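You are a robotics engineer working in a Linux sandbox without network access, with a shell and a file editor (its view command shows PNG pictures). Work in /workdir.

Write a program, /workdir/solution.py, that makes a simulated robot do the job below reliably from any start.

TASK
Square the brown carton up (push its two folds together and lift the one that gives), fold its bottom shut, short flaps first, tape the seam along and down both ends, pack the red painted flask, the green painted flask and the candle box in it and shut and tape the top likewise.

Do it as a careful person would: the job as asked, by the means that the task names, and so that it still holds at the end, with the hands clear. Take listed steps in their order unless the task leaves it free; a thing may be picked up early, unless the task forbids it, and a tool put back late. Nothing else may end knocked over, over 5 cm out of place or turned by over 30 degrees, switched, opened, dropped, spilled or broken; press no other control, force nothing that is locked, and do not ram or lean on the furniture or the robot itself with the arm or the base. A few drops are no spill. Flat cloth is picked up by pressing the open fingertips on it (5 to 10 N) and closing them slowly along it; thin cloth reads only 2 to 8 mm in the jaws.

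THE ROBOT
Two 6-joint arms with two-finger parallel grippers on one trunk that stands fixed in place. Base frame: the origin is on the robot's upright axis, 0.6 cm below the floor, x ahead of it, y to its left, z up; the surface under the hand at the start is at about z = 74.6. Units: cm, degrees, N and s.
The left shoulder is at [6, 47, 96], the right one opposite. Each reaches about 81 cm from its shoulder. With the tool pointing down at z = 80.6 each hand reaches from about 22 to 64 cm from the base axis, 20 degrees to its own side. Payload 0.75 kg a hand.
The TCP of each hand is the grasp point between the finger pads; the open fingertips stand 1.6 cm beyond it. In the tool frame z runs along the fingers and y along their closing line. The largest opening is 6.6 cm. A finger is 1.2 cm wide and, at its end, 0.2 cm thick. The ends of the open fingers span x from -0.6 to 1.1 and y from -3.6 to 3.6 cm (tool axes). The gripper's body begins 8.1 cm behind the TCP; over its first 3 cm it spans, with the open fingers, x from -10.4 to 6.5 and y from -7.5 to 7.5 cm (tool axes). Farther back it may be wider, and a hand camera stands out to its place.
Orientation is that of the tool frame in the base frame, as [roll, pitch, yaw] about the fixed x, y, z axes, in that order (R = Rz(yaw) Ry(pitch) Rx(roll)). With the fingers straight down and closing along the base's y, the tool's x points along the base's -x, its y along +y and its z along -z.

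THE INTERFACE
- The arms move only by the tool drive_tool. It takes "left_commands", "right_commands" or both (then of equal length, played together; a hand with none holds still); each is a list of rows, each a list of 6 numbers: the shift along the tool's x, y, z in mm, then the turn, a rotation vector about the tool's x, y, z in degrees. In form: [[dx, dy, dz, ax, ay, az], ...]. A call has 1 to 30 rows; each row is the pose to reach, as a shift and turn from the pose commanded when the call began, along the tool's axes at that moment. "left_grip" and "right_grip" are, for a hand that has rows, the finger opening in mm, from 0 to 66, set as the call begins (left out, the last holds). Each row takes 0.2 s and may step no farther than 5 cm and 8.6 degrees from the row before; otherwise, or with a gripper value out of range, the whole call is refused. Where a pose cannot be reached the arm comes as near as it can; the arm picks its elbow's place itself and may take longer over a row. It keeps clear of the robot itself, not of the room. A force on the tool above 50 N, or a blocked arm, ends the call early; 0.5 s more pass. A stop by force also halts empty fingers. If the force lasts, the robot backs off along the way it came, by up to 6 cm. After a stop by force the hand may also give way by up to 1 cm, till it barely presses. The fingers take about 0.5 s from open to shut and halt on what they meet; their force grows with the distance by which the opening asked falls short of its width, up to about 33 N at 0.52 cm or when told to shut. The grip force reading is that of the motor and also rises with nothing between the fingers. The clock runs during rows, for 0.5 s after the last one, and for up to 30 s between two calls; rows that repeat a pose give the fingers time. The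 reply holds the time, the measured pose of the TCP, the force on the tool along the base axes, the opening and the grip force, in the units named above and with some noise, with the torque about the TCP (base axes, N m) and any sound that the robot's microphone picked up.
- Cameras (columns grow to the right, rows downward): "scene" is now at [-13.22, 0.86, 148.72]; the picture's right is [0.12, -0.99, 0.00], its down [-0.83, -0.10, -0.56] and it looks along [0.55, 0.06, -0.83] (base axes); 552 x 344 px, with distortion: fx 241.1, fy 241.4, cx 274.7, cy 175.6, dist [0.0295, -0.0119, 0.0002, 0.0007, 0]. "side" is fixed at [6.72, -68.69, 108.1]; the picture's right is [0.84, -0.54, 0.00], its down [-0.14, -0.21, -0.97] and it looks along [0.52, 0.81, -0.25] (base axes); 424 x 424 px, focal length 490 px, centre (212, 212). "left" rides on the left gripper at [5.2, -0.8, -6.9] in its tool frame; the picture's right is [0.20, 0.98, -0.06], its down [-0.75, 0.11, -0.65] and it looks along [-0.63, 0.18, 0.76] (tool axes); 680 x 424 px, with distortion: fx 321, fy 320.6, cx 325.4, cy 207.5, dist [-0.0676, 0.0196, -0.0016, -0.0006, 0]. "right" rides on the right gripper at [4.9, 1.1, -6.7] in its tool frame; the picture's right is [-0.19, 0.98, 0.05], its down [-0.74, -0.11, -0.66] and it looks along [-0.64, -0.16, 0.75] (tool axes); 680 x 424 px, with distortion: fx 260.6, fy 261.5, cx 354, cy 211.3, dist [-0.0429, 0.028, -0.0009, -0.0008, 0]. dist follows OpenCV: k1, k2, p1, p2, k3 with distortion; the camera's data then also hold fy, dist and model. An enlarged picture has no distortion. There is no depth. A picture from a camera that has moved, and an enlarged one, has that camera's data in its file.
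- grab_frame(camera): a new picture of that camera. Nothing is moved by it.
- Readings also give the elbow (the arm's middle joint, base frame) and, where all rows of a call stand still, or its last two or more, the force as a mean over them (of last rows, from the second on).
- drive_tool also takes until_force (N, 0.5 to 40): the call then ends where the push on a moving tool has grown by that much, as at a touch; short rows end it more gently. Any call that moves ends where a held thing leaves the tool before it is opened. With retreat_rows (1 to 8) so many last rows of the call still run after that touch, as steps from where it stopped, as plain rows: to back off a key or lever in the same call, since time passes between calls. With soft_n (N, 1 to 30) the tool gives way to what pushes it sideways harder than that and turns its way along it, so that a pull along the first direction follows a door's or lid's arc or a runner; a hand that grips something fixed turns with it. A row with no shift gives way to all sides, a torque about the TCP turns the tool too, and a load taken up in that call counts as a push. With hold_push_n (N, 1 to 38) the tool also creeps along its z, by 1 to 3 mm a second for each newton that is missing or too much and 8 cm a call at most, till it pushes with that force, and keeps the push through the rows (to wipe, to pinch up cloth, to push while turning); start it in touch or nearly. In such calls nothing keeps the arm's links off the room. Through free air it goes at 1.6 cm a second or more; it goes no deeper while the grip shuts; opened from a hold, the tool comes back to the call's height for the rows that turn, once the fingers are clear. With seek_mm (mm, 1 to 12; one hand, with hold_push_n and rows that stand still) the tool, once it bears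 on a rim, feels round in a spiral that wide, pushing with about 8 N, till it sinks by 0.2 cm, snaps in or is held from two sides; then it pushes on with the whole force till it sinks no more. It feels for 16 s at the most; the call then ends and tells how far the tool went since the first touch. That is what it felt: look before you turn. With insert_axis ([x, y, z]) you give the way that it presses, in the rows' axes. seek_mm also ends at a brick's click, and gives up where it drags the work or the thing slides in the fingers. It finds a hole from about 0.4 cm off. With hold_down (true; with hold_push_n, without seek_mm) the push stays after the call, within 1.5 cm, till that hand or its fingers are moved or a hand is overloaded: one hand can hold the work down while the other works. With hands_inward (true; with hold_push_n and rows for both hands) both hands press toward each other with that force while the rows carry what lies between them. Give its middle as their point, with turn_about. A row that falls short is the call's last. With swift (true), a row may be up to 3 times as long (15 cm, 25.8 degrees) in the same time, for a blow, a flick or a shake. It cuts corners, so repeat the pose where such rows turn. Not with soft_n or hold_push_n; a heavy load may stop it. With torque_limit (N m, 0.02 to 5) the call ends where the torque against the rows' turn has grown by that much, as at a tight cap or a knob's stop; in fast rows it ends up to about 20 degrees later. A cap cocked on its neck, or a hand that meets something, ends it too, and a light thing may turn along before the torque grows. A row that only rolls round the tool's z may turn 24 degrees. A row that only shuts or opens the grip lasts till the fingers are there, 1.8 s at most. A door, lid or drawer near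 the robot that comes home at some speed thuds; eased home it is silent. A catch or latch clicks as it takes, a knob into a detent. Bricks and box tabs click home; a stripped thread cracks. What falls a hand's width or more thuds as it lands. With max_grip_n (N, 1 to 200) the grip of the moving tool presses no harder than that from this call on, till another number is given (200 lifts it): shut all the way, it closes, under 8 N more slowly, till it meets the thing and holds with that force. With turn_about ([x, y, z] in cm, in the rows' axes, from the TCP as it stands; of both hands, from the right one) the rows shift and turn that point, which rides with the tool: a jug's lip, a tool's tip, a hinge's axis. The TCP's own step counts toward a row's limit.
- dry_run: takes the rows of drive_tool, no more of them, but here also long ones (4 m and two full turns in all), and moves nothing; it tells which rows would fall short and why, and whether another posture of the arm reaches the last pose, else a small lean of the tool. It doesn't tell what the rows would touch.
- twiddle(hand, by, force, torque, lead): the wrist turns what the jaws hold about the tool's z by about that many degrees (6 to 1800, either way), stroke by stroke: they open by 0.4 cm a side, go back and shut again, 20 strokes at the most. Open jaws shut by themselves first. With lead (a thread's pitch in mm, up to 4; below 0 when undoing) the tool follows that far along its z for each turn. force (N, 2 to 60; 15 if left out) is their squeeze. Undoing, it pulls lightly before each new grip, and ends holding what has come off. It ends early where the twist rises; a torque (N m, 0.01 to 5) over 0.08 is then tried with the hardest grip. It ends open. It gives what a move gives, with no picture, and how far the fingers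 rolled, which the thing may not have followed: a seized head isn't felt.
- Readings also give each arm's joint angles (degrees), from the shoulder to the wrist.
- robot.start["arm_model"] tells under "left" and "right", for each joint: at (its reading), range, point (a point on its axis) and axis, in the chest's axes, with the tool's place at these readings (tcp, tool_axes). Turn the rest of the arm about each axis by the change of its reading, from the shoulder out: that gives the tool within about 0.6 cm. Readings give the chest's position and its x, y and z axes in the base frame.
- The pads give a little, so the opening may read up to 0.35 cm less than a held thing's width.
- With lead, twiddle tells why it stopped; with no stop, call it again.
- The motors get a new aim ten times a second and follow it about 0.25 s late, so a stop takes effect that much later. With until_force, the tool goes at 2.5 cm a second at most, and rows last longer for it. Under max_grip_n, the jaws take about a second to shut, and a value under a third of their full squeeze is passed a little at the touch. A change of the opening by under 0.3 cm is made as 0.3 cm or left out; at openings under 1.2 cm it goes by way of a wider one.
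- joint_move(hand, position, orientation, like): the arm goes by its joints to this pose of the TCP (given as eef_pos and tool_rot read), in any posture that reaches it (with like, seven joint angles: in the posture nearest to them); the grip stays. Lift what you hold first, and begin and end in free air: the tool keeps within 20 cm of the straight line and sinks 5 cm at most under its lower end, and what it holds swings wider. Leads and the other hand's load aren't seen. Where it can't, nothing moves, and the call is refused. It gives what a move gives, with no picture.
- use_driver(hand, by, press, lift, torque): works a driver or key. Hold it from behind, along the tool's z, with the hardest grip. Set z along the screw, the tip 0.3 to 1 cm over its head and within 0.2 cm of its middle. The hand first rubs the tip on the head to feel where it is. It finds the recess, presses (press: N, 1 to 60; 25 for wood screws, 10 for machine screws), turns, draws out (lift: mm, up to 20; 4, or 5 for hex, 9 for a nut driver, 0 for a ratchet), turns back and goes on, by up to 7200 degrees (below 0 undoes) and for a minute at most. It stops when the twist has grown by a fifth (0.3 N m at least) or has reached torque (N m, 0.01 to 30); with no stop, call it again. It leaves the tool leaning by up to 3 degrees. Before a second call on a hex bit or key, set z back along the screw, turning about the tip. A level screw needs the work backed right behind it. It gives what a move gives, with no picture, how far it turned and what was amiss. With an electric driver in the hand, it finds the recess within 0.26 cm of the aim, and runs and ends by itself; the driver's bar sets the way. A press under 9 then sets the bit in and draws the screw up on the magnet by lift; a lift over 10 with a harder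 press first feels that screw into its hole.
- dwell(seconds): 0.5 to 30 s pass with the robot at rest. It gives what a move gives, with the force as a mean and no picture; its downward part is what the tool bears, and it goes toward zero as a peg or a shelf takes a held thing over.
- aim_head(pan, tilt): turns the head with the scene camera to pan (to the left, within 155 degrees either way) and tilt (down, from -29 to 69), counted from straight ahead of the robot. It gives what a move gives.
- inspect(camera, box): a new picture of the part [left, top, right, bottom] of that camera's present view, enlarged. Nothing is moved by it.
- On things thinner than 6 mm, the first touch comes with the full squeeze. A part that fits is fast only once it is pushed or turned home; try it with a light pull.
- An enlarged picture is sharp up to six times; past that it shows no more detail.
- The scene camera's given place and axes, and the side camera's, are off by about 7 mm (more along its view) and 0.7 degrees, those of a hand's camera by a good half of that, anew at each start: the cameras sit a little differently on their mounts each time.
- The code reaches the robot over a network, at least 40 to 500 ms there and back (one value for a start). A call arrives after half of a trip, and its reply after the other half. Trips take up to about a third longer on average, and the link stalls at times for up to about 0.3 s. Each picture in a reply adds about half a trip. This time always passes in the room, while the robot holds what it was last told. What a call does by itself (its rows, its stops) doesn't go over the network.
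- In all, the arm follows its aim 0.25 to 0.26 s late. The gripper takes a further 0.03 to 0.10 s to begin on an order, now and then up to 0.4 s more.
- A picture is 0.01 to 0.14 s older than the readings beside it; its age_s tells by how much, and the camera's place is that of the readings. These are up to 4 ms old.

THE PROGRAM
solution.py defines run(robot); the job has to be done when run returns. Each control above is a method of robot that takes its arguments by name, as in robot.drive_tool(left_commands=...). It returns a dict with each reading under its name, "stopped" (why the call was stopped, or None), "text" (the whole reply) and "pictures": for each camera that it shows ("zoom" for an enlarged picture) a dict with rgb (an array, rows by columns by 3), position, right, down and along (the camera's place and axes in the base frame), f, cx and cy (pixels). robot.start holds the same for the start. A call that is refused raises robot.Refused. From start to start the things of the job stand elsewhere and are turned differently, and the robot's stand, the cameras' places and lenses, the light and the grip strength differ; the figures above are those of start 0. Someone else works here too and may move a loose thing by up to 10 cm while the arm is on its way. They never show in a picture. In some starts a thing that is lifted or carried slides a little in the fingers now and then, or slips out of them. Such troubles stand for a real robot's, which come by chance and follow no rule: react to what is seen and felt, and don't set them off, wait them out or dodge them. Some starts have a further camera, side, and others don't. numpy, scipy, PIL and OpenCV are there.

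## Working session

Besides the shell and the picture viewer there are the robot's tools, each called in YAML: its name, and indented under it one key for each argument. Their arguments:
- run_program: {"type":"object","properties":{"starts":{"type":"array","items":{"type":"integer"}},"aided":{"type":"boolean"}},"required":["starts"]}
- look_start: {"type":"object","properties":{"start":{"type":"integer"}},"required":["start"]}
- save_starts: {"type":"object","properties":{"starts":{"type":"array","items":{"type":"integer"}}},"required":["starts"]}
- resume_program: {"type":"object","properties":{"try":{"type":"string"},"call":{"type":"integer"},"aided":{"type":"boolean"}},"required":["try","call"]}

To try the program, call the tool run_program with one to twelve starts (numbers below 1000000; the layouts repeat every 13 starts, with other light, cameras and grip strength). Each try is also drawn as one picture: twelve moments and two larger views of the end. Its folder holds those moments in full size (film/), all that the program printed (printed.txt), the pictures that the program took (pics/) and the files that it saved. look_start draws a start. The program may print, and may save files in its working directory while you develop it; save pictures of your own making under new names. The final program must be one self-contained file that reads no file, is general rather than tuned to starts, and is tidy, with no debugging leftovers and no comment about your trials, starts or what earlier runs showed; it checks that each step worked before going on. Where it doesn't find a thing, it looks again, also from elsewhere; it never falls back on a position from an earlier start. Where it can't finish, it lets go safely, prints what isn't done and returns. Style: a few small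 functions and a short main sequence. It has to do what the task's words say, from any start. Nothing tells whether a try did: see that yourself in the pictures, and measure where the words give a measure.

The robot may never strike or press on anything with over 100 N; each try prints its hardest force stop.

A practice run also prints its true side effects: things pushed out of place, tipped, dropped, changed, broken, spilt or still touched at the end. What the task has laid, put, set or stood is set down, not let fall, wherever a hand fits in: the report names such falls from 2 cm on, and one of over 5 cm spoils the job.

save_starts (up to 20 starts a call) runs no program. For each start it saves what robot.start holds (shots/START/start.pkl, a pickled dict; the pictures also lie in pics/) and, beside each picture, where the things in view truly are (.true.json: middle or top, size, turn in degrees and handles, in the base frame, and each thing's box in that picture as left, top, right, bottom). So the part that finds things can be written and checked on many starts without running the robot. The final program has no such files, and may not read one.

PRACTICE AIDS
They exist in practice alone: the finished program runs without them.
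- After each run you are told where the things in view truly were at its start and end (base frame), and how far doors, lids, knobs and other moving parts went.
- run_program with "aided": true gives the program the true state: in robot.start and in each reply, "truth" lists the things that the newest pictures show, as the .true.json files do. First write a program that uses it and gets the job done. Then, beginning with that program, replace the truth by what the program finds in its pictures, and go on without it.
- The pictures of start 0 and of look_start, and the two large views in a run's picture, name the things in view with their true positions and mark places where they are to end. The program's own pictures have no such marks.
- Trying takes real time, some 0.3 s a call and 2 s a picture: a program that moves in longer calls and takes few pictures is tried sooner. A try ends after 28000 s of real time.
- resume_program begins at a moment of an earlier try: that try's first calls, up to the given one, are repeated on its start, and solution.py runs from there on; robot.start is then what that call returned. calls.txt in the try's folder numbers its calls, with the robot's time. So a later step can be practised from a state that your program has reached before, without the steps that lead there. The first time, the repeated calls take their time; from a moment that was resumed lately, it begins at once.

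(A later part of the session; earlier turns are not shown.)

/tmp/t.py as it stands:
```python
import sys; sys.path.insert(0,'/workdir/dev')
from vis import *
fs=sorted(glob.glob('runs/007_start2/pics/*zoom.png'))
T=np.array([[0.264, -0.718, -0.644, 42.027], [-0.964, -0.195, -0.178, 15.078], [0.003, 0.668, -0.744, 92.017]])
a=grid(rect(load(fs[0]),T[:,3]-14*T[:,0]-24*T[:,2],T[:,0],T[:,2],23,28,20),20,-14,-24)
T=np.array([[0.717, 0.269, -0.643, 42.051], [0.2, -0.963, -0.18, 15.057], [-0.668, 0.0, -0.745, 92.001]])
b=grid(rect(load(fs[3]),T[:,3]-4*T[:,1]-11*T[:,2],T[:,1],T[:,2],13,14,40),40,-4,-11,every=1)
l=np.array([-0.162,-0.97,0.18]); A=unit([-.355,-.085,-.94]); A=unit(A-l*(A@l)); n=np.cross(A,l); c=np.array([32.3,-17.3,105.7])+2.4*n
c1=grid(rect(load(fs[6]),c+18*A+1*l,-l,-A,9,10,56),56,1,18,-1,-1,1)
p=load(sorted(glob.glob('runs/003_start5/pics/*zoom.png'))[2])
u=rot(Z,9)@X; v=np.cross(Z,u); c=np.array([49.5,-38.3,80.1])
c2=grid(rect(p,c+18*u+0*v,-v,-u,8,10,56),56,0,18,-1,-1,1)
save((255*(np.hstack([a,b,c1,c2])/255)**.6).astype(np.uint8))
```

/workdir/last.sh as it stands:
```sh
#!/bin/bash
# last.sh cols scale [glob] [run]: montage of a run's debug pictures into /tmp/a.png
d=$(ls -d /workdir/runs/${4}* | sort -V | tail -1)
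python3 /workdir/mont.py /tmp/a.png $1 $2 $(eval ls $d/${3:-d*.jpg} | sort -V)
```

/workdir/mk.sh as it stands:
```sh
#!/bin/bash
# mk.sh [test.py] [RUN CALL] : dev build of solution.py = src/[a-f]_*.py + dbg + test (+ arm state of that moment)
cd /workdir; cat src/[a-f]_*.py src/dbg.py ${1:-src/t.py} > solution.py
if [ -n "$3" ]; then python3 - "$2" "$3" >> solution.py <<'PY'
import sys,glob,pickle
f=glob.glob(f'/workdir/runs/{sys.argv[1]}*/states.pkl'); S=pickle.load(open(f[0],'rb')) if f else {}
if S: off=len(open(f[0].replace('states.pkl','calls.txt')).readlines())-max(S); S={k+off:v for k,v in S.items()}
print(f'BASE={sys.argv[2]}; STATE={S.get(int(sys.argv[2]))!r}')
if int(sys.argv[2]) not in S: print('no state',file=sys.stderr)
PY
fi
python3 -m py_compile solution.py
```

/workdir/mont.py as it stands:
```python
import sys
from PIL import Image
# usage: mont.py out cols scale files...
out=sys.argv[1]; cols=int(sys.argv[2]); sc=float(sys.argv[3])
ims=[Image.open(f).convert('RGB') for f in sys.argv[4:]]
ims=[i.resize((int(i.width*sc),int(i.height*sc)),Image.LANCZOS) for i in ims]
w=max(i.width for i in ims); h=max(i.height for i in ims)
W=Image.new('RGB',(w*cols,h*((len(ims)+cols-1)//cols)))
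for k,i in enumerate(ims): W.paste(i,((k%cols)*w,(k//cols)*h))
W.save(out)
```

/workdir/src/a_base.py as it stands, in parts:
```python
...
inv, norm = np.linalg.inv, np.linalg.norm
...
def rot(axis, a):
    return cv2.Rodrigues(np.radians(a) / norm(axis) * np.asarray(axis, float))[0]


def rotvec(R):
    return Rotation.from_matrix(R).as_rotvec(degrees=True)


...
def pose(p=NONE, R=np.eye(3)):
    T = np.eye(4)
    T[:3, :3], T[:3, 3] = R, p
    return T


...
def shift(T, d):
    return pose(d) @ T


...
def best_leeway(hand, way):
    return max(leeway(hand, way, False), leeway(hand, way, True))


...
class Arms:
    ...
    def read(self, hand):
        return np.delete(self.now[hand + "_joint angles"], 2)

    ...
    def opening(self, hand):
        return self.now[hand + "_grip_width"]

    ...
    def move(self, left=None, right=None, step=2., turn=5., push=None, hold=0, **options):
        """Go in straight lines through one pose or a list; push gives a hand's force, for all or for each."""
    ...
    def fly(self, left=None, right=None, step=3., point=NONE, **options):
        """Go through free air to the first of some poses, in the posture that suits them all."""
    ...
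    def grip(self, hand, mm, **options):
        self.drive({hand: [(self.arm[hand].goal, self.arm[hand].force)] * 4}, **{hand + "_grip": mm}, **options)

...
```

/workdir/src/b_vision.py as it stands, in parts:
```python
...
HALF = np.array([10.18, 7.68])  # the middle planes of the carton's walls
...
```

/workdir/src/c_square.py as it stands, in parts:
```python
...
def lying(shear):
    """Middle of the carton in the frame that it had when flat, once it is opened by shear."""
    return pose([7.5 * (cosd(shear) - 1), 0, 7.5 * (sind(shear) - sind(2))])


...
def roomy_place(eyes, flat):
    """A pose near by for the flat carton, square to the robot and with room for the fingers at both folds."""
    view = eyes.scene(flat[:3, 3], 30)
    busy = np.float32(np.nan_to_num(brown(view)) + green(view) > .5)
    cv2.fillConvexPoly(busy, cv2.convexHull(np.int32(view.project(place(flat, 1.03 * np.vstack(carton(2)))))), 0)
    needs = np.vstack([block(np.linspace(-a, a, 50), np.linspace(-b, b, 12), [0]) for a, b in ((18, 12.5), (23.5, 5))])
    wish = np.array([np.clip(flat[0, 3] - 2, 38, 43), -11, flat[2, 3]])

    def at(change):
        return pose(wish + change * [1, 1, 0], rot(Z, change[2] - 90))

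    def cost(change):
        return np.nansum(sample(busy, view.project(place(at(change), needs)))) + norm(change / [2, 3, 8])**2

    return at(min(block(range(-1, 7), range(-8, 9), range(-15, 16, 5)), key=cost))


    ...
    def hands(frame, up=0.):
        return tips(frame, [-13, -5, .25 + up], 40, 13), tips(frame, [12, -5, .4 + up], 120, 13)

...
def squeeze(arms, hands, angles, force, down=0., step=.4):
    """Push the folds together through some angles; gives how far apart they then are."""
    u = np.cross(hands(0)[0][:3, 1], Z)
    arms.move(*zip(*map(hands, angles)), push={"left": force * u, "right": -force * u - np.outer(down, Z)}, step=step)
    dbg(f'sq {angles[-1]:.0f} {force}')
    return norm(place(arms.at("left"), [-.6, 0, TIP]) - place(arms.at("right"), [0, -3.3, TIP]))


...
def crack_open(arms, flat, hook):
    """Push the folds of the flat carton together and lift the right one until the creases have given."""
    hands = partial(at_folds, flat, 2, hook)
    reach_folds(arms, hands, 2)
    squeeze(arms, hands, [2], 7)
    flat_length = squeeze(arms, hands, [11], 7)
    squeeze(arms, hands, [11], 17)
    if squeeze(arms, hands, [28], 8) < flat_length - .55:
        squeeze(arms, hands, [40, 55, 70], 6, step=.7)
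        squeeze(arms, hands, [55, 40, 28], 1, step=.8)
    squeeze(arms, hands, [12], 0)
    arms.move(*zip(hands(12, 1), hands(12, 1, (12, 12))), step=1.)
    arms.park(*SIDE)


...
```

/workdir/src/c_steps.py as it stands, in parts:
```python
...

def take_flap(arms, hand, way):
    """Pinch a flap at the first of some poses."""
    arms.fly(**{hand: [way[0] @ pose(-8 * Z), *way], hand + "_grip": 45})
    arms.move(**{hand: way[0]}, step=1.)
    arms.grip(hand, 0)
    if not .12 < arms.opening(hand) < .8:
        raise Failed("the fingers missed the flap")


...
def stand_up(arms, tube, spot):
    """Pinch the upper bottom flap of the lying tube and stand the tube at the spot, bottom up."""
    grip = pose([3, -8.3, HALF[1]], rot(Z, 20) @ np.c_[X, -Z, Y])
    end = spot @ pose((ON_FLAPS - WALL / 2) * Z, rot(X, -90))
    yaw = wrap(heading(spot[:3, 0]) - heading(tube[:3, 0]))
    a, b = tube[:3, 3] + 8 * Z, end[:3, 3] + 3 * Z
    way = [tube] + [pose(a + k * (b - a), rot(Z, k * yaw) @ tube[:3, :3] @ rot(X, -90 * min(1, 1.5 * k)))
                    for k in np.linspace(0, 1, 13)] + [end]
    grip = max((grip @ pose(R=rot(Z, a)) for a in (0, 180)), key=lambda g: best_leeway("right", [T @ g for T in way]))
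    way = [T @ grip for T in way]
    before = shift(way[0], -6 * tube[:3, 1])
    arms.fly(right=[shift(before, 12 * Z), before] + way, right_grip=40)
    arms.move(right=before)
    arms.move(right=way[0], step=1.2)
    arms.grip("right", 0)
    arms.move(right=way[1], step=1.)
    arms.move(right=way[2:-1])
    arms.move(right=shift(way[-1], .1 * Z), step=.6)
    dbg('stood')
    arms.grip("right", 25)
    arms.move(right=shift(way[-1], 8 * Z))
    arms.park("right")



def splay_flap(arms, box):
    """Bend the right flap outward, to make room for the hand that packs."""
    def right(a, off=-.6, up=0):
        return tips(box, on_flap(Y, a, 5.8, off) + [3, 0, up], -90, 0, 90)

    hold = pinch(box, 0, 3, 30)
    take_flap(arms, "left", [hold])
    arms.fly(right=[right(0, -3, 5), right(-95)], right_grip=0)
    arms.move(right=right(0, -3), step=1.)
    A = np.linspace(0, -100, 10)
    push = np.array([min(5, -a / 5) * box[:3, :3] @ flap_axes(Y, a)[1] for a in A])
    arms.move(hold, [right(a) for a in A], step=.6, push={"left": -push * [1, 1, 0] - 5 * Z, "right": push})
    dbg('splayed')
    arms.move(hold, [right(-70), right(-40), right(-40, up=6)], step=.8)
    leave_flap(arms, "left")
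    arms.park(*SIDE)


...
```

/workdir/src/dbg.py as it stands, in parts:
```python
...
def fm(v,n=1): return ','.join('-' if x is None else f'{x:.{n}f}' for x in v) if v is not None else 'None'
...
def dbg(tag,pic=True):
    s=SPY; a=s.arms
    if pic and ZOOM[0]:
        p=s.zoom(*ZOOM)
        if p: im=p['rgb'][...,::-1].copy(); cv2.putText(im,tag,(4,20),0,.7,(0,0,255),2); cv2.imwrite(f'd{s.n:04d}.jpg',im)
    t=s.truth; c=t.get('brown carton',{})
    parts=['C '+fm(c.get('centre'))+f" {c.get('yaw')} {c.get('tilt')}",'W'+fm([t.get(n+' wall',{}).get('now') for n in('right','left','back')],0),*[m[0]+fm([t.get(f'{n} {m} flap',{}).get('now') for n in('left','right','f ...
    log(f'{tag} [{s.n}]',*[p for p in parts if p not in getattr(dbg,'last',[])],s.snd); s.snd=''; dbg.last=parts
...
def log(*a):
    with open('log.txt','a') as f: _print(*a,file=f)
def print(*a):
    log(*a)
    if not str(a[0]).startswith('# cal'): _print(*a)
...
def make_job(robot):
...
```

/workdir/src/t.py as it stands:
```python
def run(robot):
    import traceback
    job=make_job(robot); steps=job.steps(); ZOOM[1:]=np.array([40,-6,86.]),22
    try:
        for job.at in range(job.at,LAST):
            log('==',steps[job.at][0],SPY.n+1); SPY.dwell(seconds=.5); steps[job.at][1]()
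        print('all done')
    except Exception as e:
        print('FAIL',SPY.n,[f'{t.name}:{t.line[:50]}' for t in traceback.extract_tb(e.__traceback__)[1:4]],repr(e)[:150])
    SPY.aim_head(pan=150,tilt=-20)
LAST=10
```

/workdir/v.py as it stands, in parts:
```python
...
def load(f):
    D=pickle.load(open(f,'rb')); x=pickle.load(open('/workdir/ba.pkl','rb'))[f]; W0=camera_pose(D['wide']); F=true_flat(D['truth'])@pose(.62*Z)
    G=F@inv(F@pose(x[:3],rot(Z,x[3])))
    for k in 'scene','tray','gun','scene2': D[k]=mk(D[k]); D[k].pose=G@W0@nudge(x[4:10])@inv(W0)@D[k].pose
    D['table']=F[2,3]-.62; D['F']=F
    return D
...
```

resume_program:
  try: "071_start8"
  call: 59
  aided: true

```text
start 8: the program ran to its end; ended at 297 s after 82 calls; force stops 0; side effects: none; picture: runs/073_start8/film.png
truly, at the start (base frame, cm): brown carton middle [47.0, -7.4, 74.0], turned -95.0 degrees; red painted flask middle [42.3, 24.7, 76.0], turned 86.0 degrees; brown carton inside top [43.0, -7.0, 81.7], turned -95.0 degrees; green painted flask middle [50.5, 26.2, 76.0], turned -99.0 degrees; candle box middle [59.6, 25.7, 75.9], turned 111.0 degrees; brown carton left bottom flap middle [39.2, -4.2, 74.7], turned to 0.0 degrees (shut 90.0, open 0.0); brown carton front bottom flap middle [38.6, -6.7, 74.0], turned to 0.0 degrees (shut 90.0, open 0.0); brown carton back bottom flap middle [37.4, -21.6, 74.9], turned to 0.0 degrees (shut 90.0, open 0.0); brown carton left wall middle [47.2, -4.9, 74.7], turned to 2.0 degrees (shut 90.0, open 0.0); order tray middle [51.3, 25.8, 74.7], turned -90.0 degrees; brown carton back wall middle [45.7, -22.3, 74.9], turned to 178.0 degrees (shut 90.0, open 0.0); brown carton left top flap middle [55.2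, -5.6, 74.7], turned to 0.0 degrees (shut 90.0, open 0.0); brown carton front top flap middle [55.3, -8.1, 74.0], turned to 0.0 degrees (shut 90.0, open 0.0); brown carton back top flap middle [54.1, -23.0, 74.9], turned to 0.0 degrees (shut 90.0, open 0.0); red tape gun middle [49.1, -42.2, 76.8], turned 50.0 degrees
truly, at the end (base frame, cm): brown carton middle [51.8, -8.0, 74.0], turned -103.0 degrees; red painted flask middle [42.3, 24.7, 76.0], turned 86.0 degrees; brown carton inside top [47.9, -7.1, 81.7], turned -103.0 degrees; green painted flask middle [50.5, 26.2, 76.0], turned -99.0 degrees; candle box middle [59.6, 25.7, 75.9], turned 111.0 degrees; brown carton right bottom flap middle [41.0, -19.8, 80.6], turned to -0.0 degrees (shut 90.0, open 0.0); brown carton back bottom flap middle [42.0, -13.5, 87.3], turned to 1.4 degrees (shut 90.0, open 0.0); red tape gun middle [49.1, -42.2, 76.8], turned 50.0 degrees; brown carton right wall middle [48.8, -21.6, 80.6], turned to 59.9 degrees (shut 90.0, open 0.0); brown carton back wall middle [50.2, -15.3, 87.4], turned to 120.1 degrees (shut 90.0, open 0.0); brown carton right top flap middle [56.6, -23.3, 80.6], turned to -0.0 degrees (shut 90.0, open 0.0); brown carton back top flap middle [58.3, -17.2, 87.4], turned to 0.0 degrees (shut 90.0, open 0.0); order tray middle [51.3, 25.8, 74.7], turned -90.0 degrees
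truly, parts that move: brown carton left bottom flap turns from 90 (shut) to 0 (open) degrees: 0 at the start, 0 to 0.4 on the way, 0.4 at the end; brown carton front bottom flap turns from 90 (shut) to 0 (open) degrees: 0 at the start, 0 to 4.7 on the way, 1.3 at the end; brown carton back bottom flap turns from 90 (shut) to 0 (open) degrees: 0 at the start, 0 to 8.7 on the way, 1.4 at the end; brown carton left wall turns from 90 (shut) to 0 (open) degrees: 2 at the start, 2 to 135 on the way, 59.9 at the end; brown carton back wall turns from 90 (shut) to 0 (open) degrees: 178 at the start, 45 to 178 on the way, 120.1 at the end; brown carton left top flap turns from 90 (shut) to 0 (open) degrees: 0 at the start, 0 to 0 on the way, 0 at the end; brown carton front top flap turns from 90 (shut) to 0 (open) degrees: 0 at the start, 0 to 0.8 on the way, 0.8 at the end; brown carton back top flap turns from 90 (shut) to 0 (open) degrees: 0 at the start, 0 to 0 on the way, 0 at the end
solution.py:629: RuntimeWarning: divide by zero encountered in scalar divide
  fold -= [hook * min(cosd(a) / sind(a) - .2, .25), 0, hook] + 3.3 * rot(Y, lean)[:, 0]
FAIL 140 ['shut:angles = self.centre(UP, SPLAYED, SPRUNG)', 'centre:angles, aim = self.see_box(*states), shift(self.sp', 'see_box:self.box, angles = self.eyes.find("box", shape, se'] Failed('the box is not to be seen')
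```

```bash
cd /workdir; cat > lg.sh <<'E'
#!/bin/bash
# lg.sh [run] [n]: tail of a run's log
d=$(ls -d /workdir/runs/${1}* | sort -V | tail -1); cut -c1-190 $d/log.txt | tail -${2:-60}
E
chmod +x lg.sh; ./lg.sh
```

```text
== square it up 63
# carton [65] 46.0,-14.7,74.7 -95 (1.21) s1.00
slid [72] C 43.8,-2.5,74.2 -89.0 1 W2,2,178 b0,0,0,0 t0,-,0,0 l0.2,0.1,0.2 r0.7,-0.2,0.2  
# carton [77] 43.5,-9.9,74.7 -90 (1.18) s1.00
sq 2 7 [83] C 43.8,-2.4,74.1 -90.0 0 l0.0,-0.3,0.1 r0.0,0.2,-0.1 
sq 11 7 [85] C 43.9,-2.4,74.9 -90.0 4 l0.0,-0.2,0.1 r0.1,0.2,0.2 
sq 11 17 [87] C 43.9,-2.5,74.1 -90.0 0 W13,13,167 l0.1,-0.3,0.1 r0.2,0.4,0.2 
sq 28 8 [89] C 44.0,-3.1,74.1 -90.0 0 W29,29,151 l0.2,-0.2,0.1 r0.0,0.6,0.1 
sq 70 6 [91] C 43.5,-8.5,74.6 -89.0 3 W79,79,101 t0,0,0,0 l-0.5,-0.8,0.1 r-0.3,1.1,0.4 
sq 28 1 [93] C 43.6,-3.6,74.1 -89.0 0 W28,28,152 l-0.2,-0.5,0.1 r-0.1,-0.0,-0.3 
sq 12 0 [95] C 43.7,-2.8,74.2 -90.0 1 W12,12,168 l-0.2,-0.4,0.1 r-0.2,-0.1,-0.3 
# carton [99] 43.4,-10.2,74.7 -90 (11.45) s0.97
sq 95 6 [105] C 43.5,-8.9,74.4 -87.0 2 W93,93,87 t0,0,1,0 l0.1,1.1,-1.4 r-0.3,0.8,0.1 
left away [109] C 43.5,-9.0,74.0 -87.0 0 W92,92,88 l-0.0,-0.1,0.3 r-0.5,1.1,-0.0 
over [111] C 44.3,-10.6,74.0 -88.0 0 W135,135,45 l-0.0,0.0,0.3 r0.1,0.1,-0.1 
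back [113] C 44.0,-10.7,74.0 -88.0 0 W93,93,87 r0.1,0.0,-0.0 
# carton [117] 43.9,-18.1,74.7 -88 (84.25) s0.86
== stand it up 118
# carton [120] 43.9,-18.1,74.7 -88 (84.26) s0.83
stood [129] C 51.8,-8.0,74.0 -103.0 0 W60,60,120 b0,0,1,1 r0.0,0.0,-0.2 
== shut and tape the bottom 133
# box [135] 49.3,-8.7,90.8 168 (91,49,51,60) s0.27
# box [137] 49.3,-8.7,90.8 168 (91,48,52,60) s0.28
# box [140] 45.5,-15.3,90.8 163 (90,52,52,60) s0.21
FAIL 140 ['shut:angles = self.centre(UP, SPLAYED, SPRUNG)', 'centre:angles, aim = self.see_box(*states), shift(self.sp', 'see_box:self.box, angles = self.eyes.find("box", shape, se'] Failed(
```

```bash
cd /workdir; sed -n '118,133p' runs/073_start8/calls.txt | tr '\n' ';'; ls runs/073_start8/film | tail -3; python3 - <<'E'
s=open('src/c_steps.py').read()
s=s.replace('''    arms.move(right=before)
    arms.move(right=way[0], step=1.2)
    arms.grip("right", 0)
''','''    dbg('above')
    arms.move(right=before)
    dbg('before')
    arms.move(right=way[0], step=1.2)
    arms.grip("right", 0)
    dbg(f'pinched {arms.opening("right")} {fm(arms.read("right"),0)}')
''')
open('src/c_steps.py','w').write(s)
s=open('src/c_square.py').read()
s=s.replace("np.cross(hands(0)[0][:3, 1], Z)","np.cross(hands(90)[0][:3, 1], Z)")
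s=s.replace('''    if squeeze(arms, hands, [28], 8) < flat_length - .55:
        squeeze(arms, hands, [40, 55, 70], 6, step=.7)
        squeeze(arms, hands, [55, 40, 28], 1, step=.8)
    squeeze(arms, hands, [12], 0)
    arms.move(*zip(hands(12, 1), hands(12, 1, (12, 12))), step=1.)
''','''    rest = 28 if squeeze(arms, hands, [28], 8) < flat_length - .55 else 2
    if rest > 2:
        squeeze(arms, hands, [40, 55, 70], 6, step=.7)
        squeeze(arms, hands, [55, 40], 1, step=.8)
    squeeze(arms, hands, [rest], 0)
    arms.move(*zip(hands(rest, 1.5), hands(rest, 1.5, (12, 12))), step=1.)
''')
open('src/c_square.py','w').write(s)
E
sed -i 's/^LAST=.*/LAST=3/' src/t.py; ./mk.sh src/t.py 073 118
```

```text
118 249.6 s dwell;119 249.7 s inspect;120 250.2 s inspect;121 257.0 s drive_tool;122 259.0 s drive_tool;123 260.9 s drive_tool;124 262.5 s drive_tool;125 264.8 s drive_tool;126 271.4 s drive_tool;127 274.9 s drive_tool;128 276.5 s drive_tool;129 276.7 s inspect;130 278.4 s drive_tool;131 279.9 s drive_tool;132 282.7 s drive_tool;133 283.9 s dwell;09_257s.png
10_286s.png
11_297s.png
```

resume_program:
  try: "073_start8"
  call: 118
  aided: true

```text
start 8: the program ran to its end; ended at 290 s after 23 calls; force stops 0; side effects: none; picture: runs/074_start8/film.png
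truly, at the start (base frame, cm): brown carton middle [47.0, -7.4, 74.0], turned -95.0 degrees; red painted flask middle [42.3, 24.7, 76.0], turned 86.0 degrees; brown carton inside top [43.0, -7.0, 81.7], turned -95.0 degrees; green painted flask middle [50.5, 26.2, 76.0], turned -99.0 degrees; candle box middle [59.6, 25.7, 75.9], turned 111.0 degrees; brown carton left bottom flap middle [39.2, -4.2, 74.7], turned to 0.0 degrees (shut 90.0, open 0.0); brown carton front bottom flap middle [38.6, -6.7, 74.0], turned to 0.0 degrees (shut 90.0, open 0.0); brown carton back bottom flap middle [37.4, -21.6, 74.9], turned to 0.0 degrees (shut 90.0, open 0.0); brown carton left wall middle [47.2, -4.9, 74.7], turned to 2.0 degrees (shut 90.0, open 0.0); order tray middle [51.3, 25.8, 74.7], turned -90.0 degrees; brown carton back wall middle [45.7, -22.3, 74.9], turned to 178.0 degrees (shut 90.0, open 0.0); brown carton left top flap middle [55.2, -5.6, 74.7], turned to 0.0 degrees (shut 90.0, open 0.0); brown carton front top flap middle [55.3, -8.1, 74.0], turned to 0.0 degrees (shut 90.0, open 0.0); brown carton back top flap middle [54.1, -23.0, 74.9], turned to 0.0 degrees (shut 90.0, open 0.0); red tape gun middle [49.1, -42.2, 76.8], turned 50.0 degrees
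truly, at the end (base frame, cm): brown carton middle [52.0, -8.2, 74.0], turned -104.0 degrees; red painted flask middle [42.3, 24.7, 76.0], turned 86.0 degrees; green painted flask middle [50.5, 26.2, 76.0], turned -99.0 degrees; candle box middle [59.6, 25.7, 75.9], turned 111.0 degrees; brown carton right bottom flap middle [40.9, -19.8, 80.6], turned to -0.0 degrees (shut 90.0, open 0.0); brown carton back bottom flap middle [42.0, -13.5, 87.3], turned to 1.4 degrees (shut 90.0, open 0.0); red tape gun middle [49.1, -42.2, 76.8], turned 50.0 degrees; brown carton right wall middle [48.7, -21.7, 80.6], turned to 59.7 degrees (shut 90.0, open 0.0); brown carton back wall middle [50.2, -15.5, 87.4], turned to 120.3 degrees (shut 90.0, open 0.0); brown carton right top flap middle [56.4, -23.6, 80.6], turned to -0.0 degrees (shut 90.0, open 0.0); brown carton back top flap middle [58.3, -17.5, 87.4], turned to 0.0 degrees (shut 90.0, open 0.0); order tray middle [51.3, 25.8, 74.7], turned -90.0 degrees
truly, parts that move: brown carton left bottom flap turns from 90 (shut) to 0 (open) degrees: 0 at the start, 0 to 0.4 on the way, 0.4 at the end; brown carton front bottom flap turns from 90 (shut) to 0 (open) degrees: 0 at the start, 0 to 4.7 on the way, 1.3 at the end; brown carton back bottom flap turns from 90 (shut) to 0 (open) degrees: 0 at the start, 0 to 9 on the way, 1.4 at the end; brown carton left wall turns from 90 (shut) to 0 (open) degrees: 2 at the start, 2 to 135 on the way, 59.7 at the end; brown carton back wall turns from 90 (shut) to 0 (open) degrees: 178 at the start, 45 to 178 on the way, 120.3 at the end; brown carton left top flap turns from 90 (shut) to 0 (open) degrees: 0 at the start, 0 to 0 on the way, 0 at the end; brown carton front top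 flap turns from 90 (shut) to 0 (open) degrees: 0 at the start, 0 to 0.8 on the way, 0.8 at the end; brown carton back top flap turns from 90 (shut) to 0 (open) degrees: 0 at the start, 0 to 0 on the way, 0 at the end
all done
```

```bash
cd /workdir; ./lg.sh; ./last.sh 5 .7
```

```text
== stand it up 122
# carton [124] 43.9,-18.1,74.7 -88 (84.26) s0.83
above [127] C 44.0,-10.6,74.0 -88.0 0 W83,83,97 b0,0,0,0 t0,0,1,0 l-0.0,0.0,0.3 r-0.0,0.1,-0.4  
before [129] C 45.2,-10.0,74.4 -90.0 5 W79,79,101 b0,0,5,9 r0.2,0.0,0.2 
pinched 0.0 66,31,136,-136,78,81 [132] C 52.0,-8.2,74.0 -104.0 0 W60,60,120 b0,0,1,1 r0.0,0.2,-0.4 
stood [137] r0.1,-0.0,-0.2 
all done
```

View /tmp/a.png

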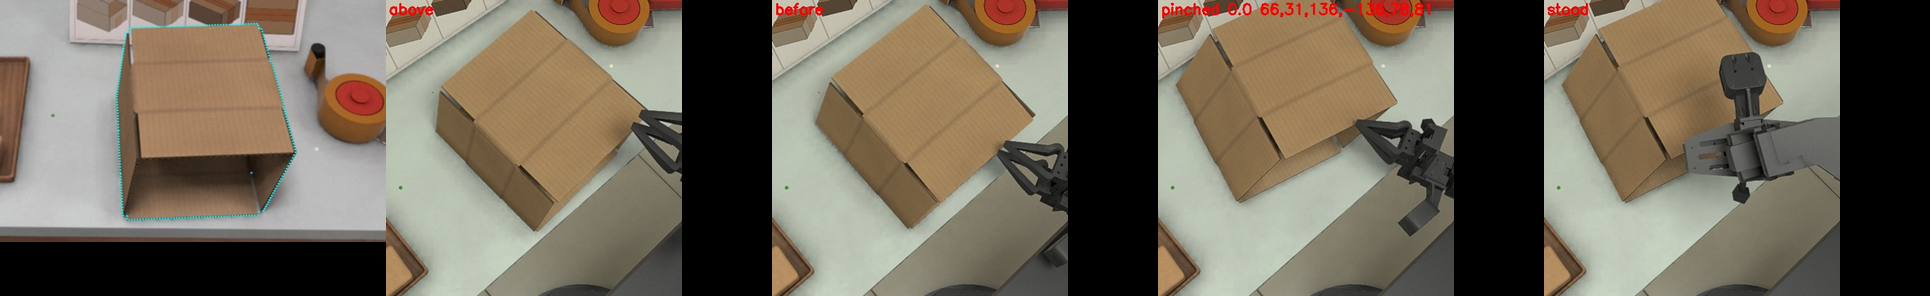

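```bash
cd /workdir; python3 - <<'E'
s=open('src/c_steps.py').read()
a=s.index('    before = shift(way[0], -6'); b=s.index('    arms.move(right=way[1], step=1.)')
s=s[:a]+'''    arms.fly(right=[shift(way[0] @ pose(-8 * Z), 10 * Z), *way], right_grip=45)
    take_flap(arms, "right", way)
'''+s[b:]
s=s.replace('\n\n\n\ndef splay','\n\n\ndef splay')
open('src/c_steps.py','w').write(s)
E
sed -i 's/^LAST=.*/LAST=10/' src/t.py; ./mk.sh src/t.py 073 118
```

```text
(no output)
```

resume_program:
  try: "073_start8"
  call: 118
  aided: true

```text
start 8: the program ran to its end; ended at 265 s after 10 calls; force stops 0; side effects: none; picture: runs/075_start8/film.png
truly, at the start (base frame, cm): brown carton middle [47.0, -7.4, 74.0], turned -95.0 degrees; red painted flask middle [42.3, 24.7, 76.0], turned 86.0 degrees; brown carton inside top [43.0, -7.0, 81.7], turned -95.0 degrees; green painted flask middle [50.5, 26.2, 76.0], turned -99.0 degrees; candle box middle [59.6, 25.7, 75.9], turned 111.0 degrees; brown carton left bottom flap middle [39.2, -4.2, 74.7], turned to 0.0 degrees (shut 90.0, open 0.0); brown carton front bottom flap middle [38.6, -6.7, 74.0], turned to 0.0 degrees (shut 90.0, open 0.0); brown carton back bottom flap middle [37.4, -21.6, 74.9], turned to 0.0 degrees (shut 90.0, open 0.0); brown carton left wall middle [47.2, -4.9, 74.7], turned to 2.0 degrees (shut 90.0, open 0.0); order tray middle [51.3, 25.8, 74.7], turned -90.0 degrees; brown carton back wall middle [45.7, -22.3, 74.9], turned to 178.0 degrees (shut 90.0, open 0.0); brown carton left top flap middle [55.2, -5.6, 74.7], turned to 0.0 degrees (shut 90.0, open 0.0); brown carton front top flap middle [55.3, -8.1, 74.0], turned to 0.0 degrees (shut 90.0, open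 0.0); brown carton back top flap middle [54.1, -23.0, 74.9], turned to 0.0 degrees (shut 90.0, open 0.0); red tape gun middle [49.1, -42.2, 76.8], turned 50.0 degrees
truly, at the end (base frame, cm): brown carton middle [44.0, -10.6, 74.0], turned -88.0 degrees; red painted flask middle [42.3, 24.7, 76.0], turned 86.0 degrees; brown carton inside top [40.1, -10.8, 81.7], turned -88.0 degrees; green painted flask middle [50.5, 26.2, 76.0], turned -99.0 degrees; candle box middle [59.6, 25.7, 75.9], turned 111.0 degrees; brown carton back bottom flap middle [35.7, -12.7, 89.3], turned to 0.4 degrees (shut 90.0, open 0.0); brown carton right bottom flap middle [36.5, -22.0, 81.6], turned to -0.0 degrees (shut 90.0, open 0.0); brown carton back wall middle [44.1, -12.4, 89.3], turned to 96.9 degrees (shut 90.0, open 0.0); brown carton right wall middle [44.5, -21.7, 81.7], turned to 83.1 degrees (shut 90.0, open 0.0); brown carton front bottom flap middle [35.7, -10.9, 74.0], turned to 0.2 degrees (shut 90.0, open 0.0); brown carton left bottom flap middle [35.7, -1.6, 81.7], turned to 0.4 degrees (shut 90.0, open 0.0); brown carton left wall middle [43.7, -1.3, 81.7], turned to 83.1 degrees (shut 90.0, open 0.0); brown carton back top flap middle [52.5, -12.0, 89.3], turned to 0.0 degrees (shut 90.0, open 0.0); brown carton right top flap middle [52.5, -21.4, 81.6], turned to -0.0 degrees (shut 90.0, open 0.0); brown carton left top flap middle [51.7, -1.0, 81.7], turned to 0.0 degrees (shut 90.0, open 0.0); brown carton front top flap middle [52.4, -10.3, 74.1], turned to 0.8 degrees (shut 90.0, open 0.0)
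truly, parts that move: brown carton left bottom flap turns from 90 (shut) to 0 (open) degrees: 0 at the start, 0 to 0.4 on the way, 0.4 at the end; brown carton front bottom flap turns from 90 (shut) to 0 (open) degrees: 0 at the start, 0 to 0.2 on the way, 0.2 at the end; brown carton back bottom flap turns from 90 (shut) to 0 (open) degrees: 0 at the start, 0 to 0.4 on the way, 0.4 at the end; brown carton left wall turns from 90 (shut) to 0 (open) degrees: 2 at the start, 2 to 83.1 on the way, 83.1 at the end; brown carton back wall turns from 90 (shut) to 0 (open) degrees: 178 at the start, 96.9 to 178 on the way, 96.9 at the end; brown carton left top flap turns from 90 (shut) to 0 (open) degrees: 0 at the start, 0 to 0 on the way, 0 at the end; brown carton front top flap turns from 90 (shut) to 0 (open) degrees: 0 at the start, 0 to 0.8 on the way, 0.8 at the end; brown carton back top flap turns from 90 (shut) to 0 (open) degrees: 0 at the start, 0 to 0 on the way, 0 at the end
  TXT 126 right hand out of reach, approached as far as the arm can: row 4 (row 4: the arm would meet the robot's body; short by 1.7 cm and 0.0 degrees)
  jm right 127 -0.1,-4.5,0.5,0.4,-2.2,-4.3
FAIL 127 ['stand:stand_up(self.arms, self.flat @ lying(shear), self', 'stand_up:take_flap(arms, "right", way)', 'take_flap:arms.fly(**{hand: [way[0] @ pose(-8 * Z), *way], h'] Refused('it found no way there; nothing moved')
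```

```bash
cd /workdir; ./lg.sh "" 90
```

```text
== stand it up 122
# carton [124] 43.9,-18.1,74.7 -88 (84.25) s0.85
  TXT 126 right hand out of reach, approached as far as the arm can: row 4 (row 4: the arm would meet the robot's body; short by 1.7 cm and 0.0 degrees)
  jm right 127 -0.1,-4.5,0.5,0.4,-2.2,-4.3
FAIL 127 ['stand:stand_up(self.arms, self.flat @ lying(shear), self', 'stand_up:take_flap(arms, "right", way)', 'take_flap:arms.fly(**{hand: [way[0] @ pose(-8 * Z), *way], h'] Refused('it fo
```

```bash
cd /workdir; python3 - <<'E'
import json,glob,numpy as np
for s in range(13):
    f=glob.glob(f'shots/{s}/pics/*scene*.true.json')[0]; d=json.load(open(f)); d=d if isinstance(d,list) else [v for v in d.values() if isinstance(v,list)][0]
    t={x['name']:x for x in d}
    print(s,[(k[:9],np.round(v['centre'][:2]).tolist(),v['yaw']) for k,v in t.items() if k in('brown carton','order tray','red tape gun') or 'leaf' in k or 'card' in k])
E
cat > src/t9.py <<'E'
def run(robot):
    job=make_job(robot); a=job.arms
    tube=job.flat@lying(84)
    grip=pose([3,-8.3,HALF[1]],rot(Z,20)@np.c_[X,-Z,Y])
    for roll in(0,180):
      G=tube@grip@pose(R=rot(Z,roll))
      if best_leeway('right',[G])<5: continue
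      a.fly(right=shift(G,[-4,0,14]))
      for dz in(-1.5,0,1,2):
        out=[]
        for dx in range(-1,-12,-1):
            s=inv(a.arm['right'].sent)@shift(G,[dx,0,dz])
            r=robot.dry_run(right_commands=[[*map(float,10*s[:3,3]),*map(float,rotvec(s[:3,:3]))]])
            out.append('B' if 'body' in r['text'] else '.')
        print(roll,fm(G[:3,3]+dz*Z),''.join(out))
    SPY.aim_head(pan=150,tilt=-20); SPY.grab_frame(camera='scene')
E
./mk.sh src/t9.py 073 118
```

```text
0 [('brown car', [48.0, -3.0], -82.0), ('order tra', [48.0, 28.0], -113.0)]
1 [('brown car', [40.0, -3.0], -102.0), ('order tra', [47.0, 20.0], -86.0)]
2 [('brown car', [45.0, -2.0], -90.0), ('order tra', [49.0, 24.0], -99.0)]
3 [('brown car', [37.0, -0.0], -70.0), ('order tra', [42.0, 29.0], -101.0)]
4 [('brown car', [39.0, -6.0], -105.0), ('order tra', [41.0, 22.0], -103.0)]
5 [('brown car', [47.0, 0.0], -85.0), ('order tra', [52.0, 26.0], -92.0)]
6 [('brown car', [42.0, -8.0], -68.0), ('order tra', [50.0, 26.0], -101.0)]
7 [('brown car', [39.0, -1.0], -103.0), ('order tra', [38.0, 26.0], -78.0)]
8 [('brown car', [47.0, -7.0], -95.0), ('order tra', [51.0, 26.0], -90.0), ('red tape ', [49.0, -42.0], 50.0)]
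9 [('brown car', [42.0, -4.0], -82.0), ('order tra', [44.0, 28.0], -91.0)]
10 [('brown car', [42.0, -7.0], -88.0), ('order tra', [45.0, 19.0], -93.0)]
11 [('brown car', [40.0, -2.0], -57.0), ('order tra', [43.0, 30.0], -87.0)]
12 [('brown car', [45.0, -6.0], -109.0), ('order tra', [47.0, 22.0], -90.0), ('leaflet', [77.0, -13.0], -92.0)]
```

resume_program:
  try: "073_start8"
  call: 118

```text
start 8: the program ran to its end; ended at 282 s after 96 calls; force stops 0; side effects: none; picture: runs/076_start8/film.png
truly, at the start (base frame, cm): brown carton middle [47.0, -7.4, 74.0], turned -95.0 degrees; red painted flask middle [42.3, 24.7, 76.0], turned 86.0 degrees; brown carton inside top [43.0, -7.0, 81.7], turned -95.0 degrees; green painted flask middle [50.5, 26.2, 76.0], turned -99.0 degrees; candle box middle [59.6, 25.7, 75.9], turned 111.0 degrees; brown carton left bottom flap middle [39.2, -4.2, 74.7], turned to 0.0 degrees (shut 90.0, open 0.0); brown carton front bottom flap middle [38.6, -6.7, 74.0], turned to 0.0 degrees (shut 90.0, open 0.0); brown carton back bottom flap middle [37.4, -21.6, 74.9], turned to 0.0 degrees (shut 90.0, open 0.0); brown carton left wall middle [47.2, -4.9, 74.7], turned to 2.0 degrees (shut 90.0, open 0.0); order tray middle [51.3, 25.8, 74.7], turned -90.0 degrees; brown carton back wall middle [45.7, -22.3, 74.9], turned to 178.0 degrees (shut 90.0, open 0.0); brown carton left top flap middle [55.2, -5.6, 74.7], turned to 0.0 degrees (shut 90.0, open 0.0); brown carton front top flap middle [55.3, -8.1, 74.0], turned to 0.0 degrees (shut 90.0, open 0.0); brown carton back top flap middle [54.1, -23.0, 74.9], turned to 0.0 degrees (shut 90.0, open 0.0); red tape gun middle [49.1, -42.2, 76.8], turned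 50.0 degrees
truly, at the end (base frame, cm): red painted flask middle [42.3, 24.7, 76.0], turned 86.0 degrees; green painted flask middle [50.5, 26.2, 76.0], turned -99.0 degrees; candle box middle [59.6, 25.7, 75.9], turned 111.0 degrees; brown carton back bottom flap middle [35.7, -12.7, 89.3], turned to 0.4 degrees (shut 90.0, open 0.0); brown carton back wall middle [44.1, -12.4, 89.3], turned to 96.9 degrees (shut 90.0, open 0.0); brown carton right bottom flap middle [36.5, -22.0, 81.6], turned to -0.0 degrees (shut 90.0, open 0.0); brown carton back top flap middle [52.5, -12.0, 89.3], turned to 0.0 degrees (shut 90.0, open 0.0); brown carton left bottom flap middle [35.7, -1.6, 81.7], turned to 0.4 degrees (shut 90.0, open 0.0); brown carton left wall middle [43.7, -1.3, 81.7], turned to 83.1 degrees (shut 90.0, open 0.0); brown carton front bottom flap middle [35.7, -10.9, 74.0], turned to 0.2 degrees (shut 90.0, open 0.0); brown carton right top flap middle [52.5, -21.4, 81.6], turned to -0.0 degrees (shut 90.0, open 0.0); brown carton left top flap middle [51.7, -1.0, 81.7], turned to 0.0 degrees (shut 90.0, open 0.0); brown carton front top flap middle [52.4, -10.3, 74.1], turned to 0.8 degrees (shut 90.0, open 0.0); red tape gun middle [49.1, -42.2, 76.8], turned 50.0 degrees; order tray middle [51.3, 25.8, 74.7], turned -90.0 degrees
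truly, parts that move: brown carton left bottom flap turns from 90 (shut) to 0 (open) degrees: 0 at the start, 0 to 0.4 on the way, 0.4 at the end; brown carton front bottom flap turns from 90 (shut) to 0 (open) degrees: 0 at the start, 0 to 0.2 on the way, 0.2 at the end; brown carton back bottom flap turns from 90 (shut) to 0 (open) degrees: 0 at the start, 0 to 0.4 on the way, 0.4 at the end; brown carton left wall turns from 90 (shut) to 0 (open) degrees: 2 at the start, 2 to 83.1 on the way, 83.1 at the end; brown carton back wall turns from 90 (shut) to 0 (open) degrees: 178 at the start, 96.9 to 178 on the way, 96.9 at the end; brown carton left top flap turns from 90 (shut) to 0 (open) degrees: 0 at the start, 0 to 0 on the way, 0 at the end; brown carton front top flap turns from 90 (shut) to 0 (open) degrees: 0 at the start, 0 to 0.8 on the way, 0.8 at the end; brown carton back top flap turns from 90 (shut) to 0 (open) degrees: 0 at the start, 0 to 0 on the way, 0 at the end
0 35.5,-14.6,88.1 .......BBBB
0 35.5,-14.6,89.6 .......BBBB
0 35.5,-14.6,90.6 .......BBBB
0 35.5,-14.6,91.6 ...........
180 35.5,-14.6,88.1 .......BBBB
180 35.5,-14.6,89.6 ........BBB
180 35.5,-14.6,90.6 ........BBB
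180 35.5,-14.6,91.6 ...........
```

```bash
cd /workdir; python3 - <<'E'
s=open('src/c_steps.py').read()
s=s.replace('''def take_flap(arms, hand, way):
    """Pinch a flap at the first of some poses."""
    arms.fly(**{hand: [way[0] @ pose(-8 * Z), *way], hand + "_grip": 45})
    arms.move(**{hand: way[0]}, step=1.)
''','''def take_flap(arms, hand, way, approach=None):
    """Pinch a flap at the first of some poses."""
    approach = approach or [way[0] @ pose(-8 * Z)]
    arms.fly(**{hand: approach + way, hand + "_grip": 45})
    arms.move(**{hand: approach + way[:1]}, step=1.)
''')
a=s.index('    grip = max((grip @'); b=s.index('    arms.move(right=way[1], step=1.)')
s=s[:a]+'''    approach = [shift(tube @ grip @ pose(-back * Z, rot(X, -dip)), up * Z) for back, dip, up in ((8, 28, 10), (8, 28, 0), (3, 22, 0))]
    roll = max((pose(R=rot(Z, a)) for a in (0, 180)), key=lambda roll: best_leeway("right", [T @ grip @ roll for T in way]))
    way = [T @ grip @ roll for T in way]
    take_flap(arms, "right", way, [T @ roll for T in approach])
'''+s[b:]
open('src/c_steps.py','w').write(s)
s=open('src/c_square.py').read()
s=s.replace("np.clip(flat[0, 3] - 2, 38, 43)","np.clip(flat[0, 3] - 2, 40, 43)")
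open('src/c_square.py','w').write(s)
E
./mk.sh src/t.py 073 118
```

```text
(no output)
```

resume_program:
  try: "073_start8"
  call: 118
  aided: true

```text
start 8: the program ran to its end; ended at 322 s after 36 calls; force stops 0; side effects: carton back bottom is still touched; carton front bottom is still touched; picture: runs/077_start8/film.png
truly, at the start (base frame, cm): brown carton middle [47.0, -7.4, 74.0], turned -95.0 degrees; red painted flask middle [42.3, 24.7, 76.0], turned 86.0 degrees; brown carton inside top [43.0, -7.0, 81.7], turned -95.0 degrees; green painted flask middle [50.5, 26.2, 76.0], turned -99.0 degrees; candle box middle [59.6, 25.7, 75.9], turned 111.0 degrees; brown carton left bottom flap middle [39.2, -4.2, 74.7], turned to 0.0 degrees (shut 90.0, open 0.0); brown carton front bottom flap middle [38.6, -6.7, 74.0], turned to 0.0 degrees (shut 90.0, open 0.0); brown carton back bottom flap middle [37.4, -21.6, 74.9], turned to 0.0 degrees (shut 90.0, open 0.0); brown carton left wall middle [47.2, -4.9, 74.7], turned to 2.0 degrees (shut 90.0, open 0.0); order tray middle [51.3, 25.8, 74.7], turned -90.0 degrees; brown carton back wall middle [45.7, -22.3, 74.9], turned to 178.0 degrees (shut 90.0, open 0.0); brown carton left top flap middle [55.2, -5.6, 74.7], turned to 0.0 degrees (shut 90.0, open 0.0); brown carton front top flap middle [55.3, -8.1, 74.0], turned to 0.0 degrees (shut 90.0, open 0.0); brown carton back top flap middle [54.1, -23.0, 74.9], turned to 0.0 degrees (shut 90.0, open 0.0); red tape gun middle [49.1, -42.2, 76.8], turned 50.0 degrees
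truly, at the end (base frame, cm): brown carton middle [40.7, 5.2, 86.0], turned -164.0 degrees; red painted flask middle [42.3, 24.7, 76.0], turned 86.0 degrees; brown carton inside top [42.9, -2.2, 90.0], turned -164.0 degrees; green painted flask middle [50.5, 26.2, 76.0], turned -99.0 degrees; candle box middle [59.6, 25.7, 75.9], turned 111.0 degrees; brown carton front bottom flap middle [40.8, 5.1, 94.4], turned to 1.3 degrees (shut 90.0, open 0.0); brown carton back bottom flap middle [35.4, -9.2, 94.4], turned to -0.7 degrees (shut 90.0, open 0.0); brown carton back wall middle [35.4, -9.2, 86.0], turned to 127.8 degrees (shut 90.0, open 0.0); brown carton left bottom flap middle [47.8, 0.8, 94.0], turned to 1.0 degrees (shut 90.0, open 0.0); brown carton left wall middle [47.8, 0.8, 86.0], turned to 52.2 degrees (shut 90.0, open 0.0); brown carton right bottom flap middle [28.4, -4.8, 94.0], turned to 1.4 degrees (shut 90.0, open 0.0); brown carton right wall middle [28.3, -4.8, 86.0], turned to 52.2 degrees (shut 90.0, open 0.0); brown carton back top flap middle [35.4, -9.1, 77.6], turned to 0.5 degrees (shut 90.0, open 0.0); brown carton left top flap middle [47.8, 0.8, 78.0], turned to 0.0 degrees (shut 90.0, open 0.0); brown carton front top flap middle [40.7, 5.2, 77.6], turned to -0.7 degrees (shut 90.0, open 0.0); brown carton right top flap middle [28.3, -4.7, 78.0], turned to -0.0 degrees (shut 90.0, open 0.0)
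truly, parts that move: brown carton left bottom flap turns from 90 (shut) to 0 (open) degrees: 0 at the start, 0 to 2.7 on the way, 1 at the end; brown carton front bottom flap turns from 90 (shut) to 0 (open) degrees: 0 at the start, -5.1 to 1.3 on the way, 1.3 at the end; brown carton back bottom flap turns from 90 (shut) to 0 (open) degrees: 0 at the start, -1.7 to 0.8 on the way, -0.7 at the end; brown carton left wall turns from 90 (shut) to 0 (open) degrees: 2 at the start, 2 to 83.1 on the way, 52.2 at the end; brown carton back wall turns from 90 (shut) to 0 (open) degrees: 178 at the start, 96.9 to 178 on the way, 127.8 at the end; brown carton left top flap turns from 90 (shut) to 0 (open) degrees: 0 at the start, 0 to 0 on the way, 0 at the end; brown carton front top flap turns from 90 (shut) to 0 (open) degrees: 0 at the start, -3.2 to 0.8 on the way, -0.7 at the end; brown carton back top flap turns from 90 (shut) to 0 (open) degrees: 0 at the start, 0 to 0.7 on the way, 0.5 at the end
FAIL 153 ['shut:fold_long_flaps(self.arms, self.box, 15 - min(angl', 'fold_long_flaps:take_flap(arms, "left", [pinch(box, 0), pinch(box,', 'take_flap:raise Failed("the fingers missed the flap")'] Failed('the fingers missed the flap')
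```

```bash
cd /workdir; ./lg.sh "" 90
```

```text
== stand it up 122
# carton [124] 43.9,-18.1,74.7 -88 (84.25) s0.85
stood [133] C 46.3,2.3,86.0 147.0 89 W83,83,97 b0,0,0,0 t0,0,1,0 l-0.0,0.0,0.3 r-0.0,-0.0,-0.3  
== shut and tape the bottom 137
# box [139] 41.1,-3.5,90.8 147 (98,-2,2,-0) s0.86
short 50 [143] C 45.3,-2.6,86.0 178.0 90 W26,26,154 b3,1,-1,0 l-0.0,0.0,-0.7 r-0.3,0.1,-0.5 
reseat [147] C 47.4,0.2,86.0 -176.0 90 W28,28,152 b2,2,-1,-1 t0,0,-2,1 l-0.3,-0.3,-0.1 r-0.8,0.5,-0.5 
short 90 [149] C 47.4,1.1,86.0 -173.0 90 b2,1,-1,-1 t0,0,-1,0 l-0.3,0.1,-1.1 r0.1,-0.4,-0.7 
FAIL 153 ['shut:fold_long_flaps(self.arms, self.box, 15 - min(angl', 'fold_long_flaps:take_flap(arms, "left", [pinch(box, 0), pinch(box,', 'take_flap:raise Failed("the fingers missed the fla
```

```bash
cd /workdir; ./last.sh 5 .9; diff <(sed -n '/^def fold_short_flaps/,/^def brace/p' runs/066_start2/solution.py) <(sed -n '/^def fold_short_flaps/,/^def brace/p' solution.py); for r in 057 066; do grep -h -E "stood|short|W[0-9]" runs/$r*/printed.txt | cut -c1-130 | head -8; done
```

```text
stood [16] C 45.4,3.1,87.1 147.0 90 W 88 0,-0,1,0 0,-0,0,-0 e-0.1,0.1,0.0 e-0.1,0.0,-0.1  
short 50 [24] C 45.3,2.8,87.1 146.0 90 W 87 49,44,0,0 0,-0,1,1 e-0.2,-0.2,-0.1 e-0.1,-0.0,-0.2  
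short 90 [30] C 45.0,3.1,87.1 146.0 90 W 88 92,104,0,-1 0,-0,0,1 e-0.1,0.2,-0.9 e-0.3,0.2,-0.4  
roll -11.6,0.4,-28.0 0 miss 0.5,0.1,0.3 F 4.5 [346] C 43.1,3.8,79.7 -30.0 90 W88 b-,90,-,- t90,90,90,90 l-0.6,-0.4,-0.2 r-0.5,0.2,
```

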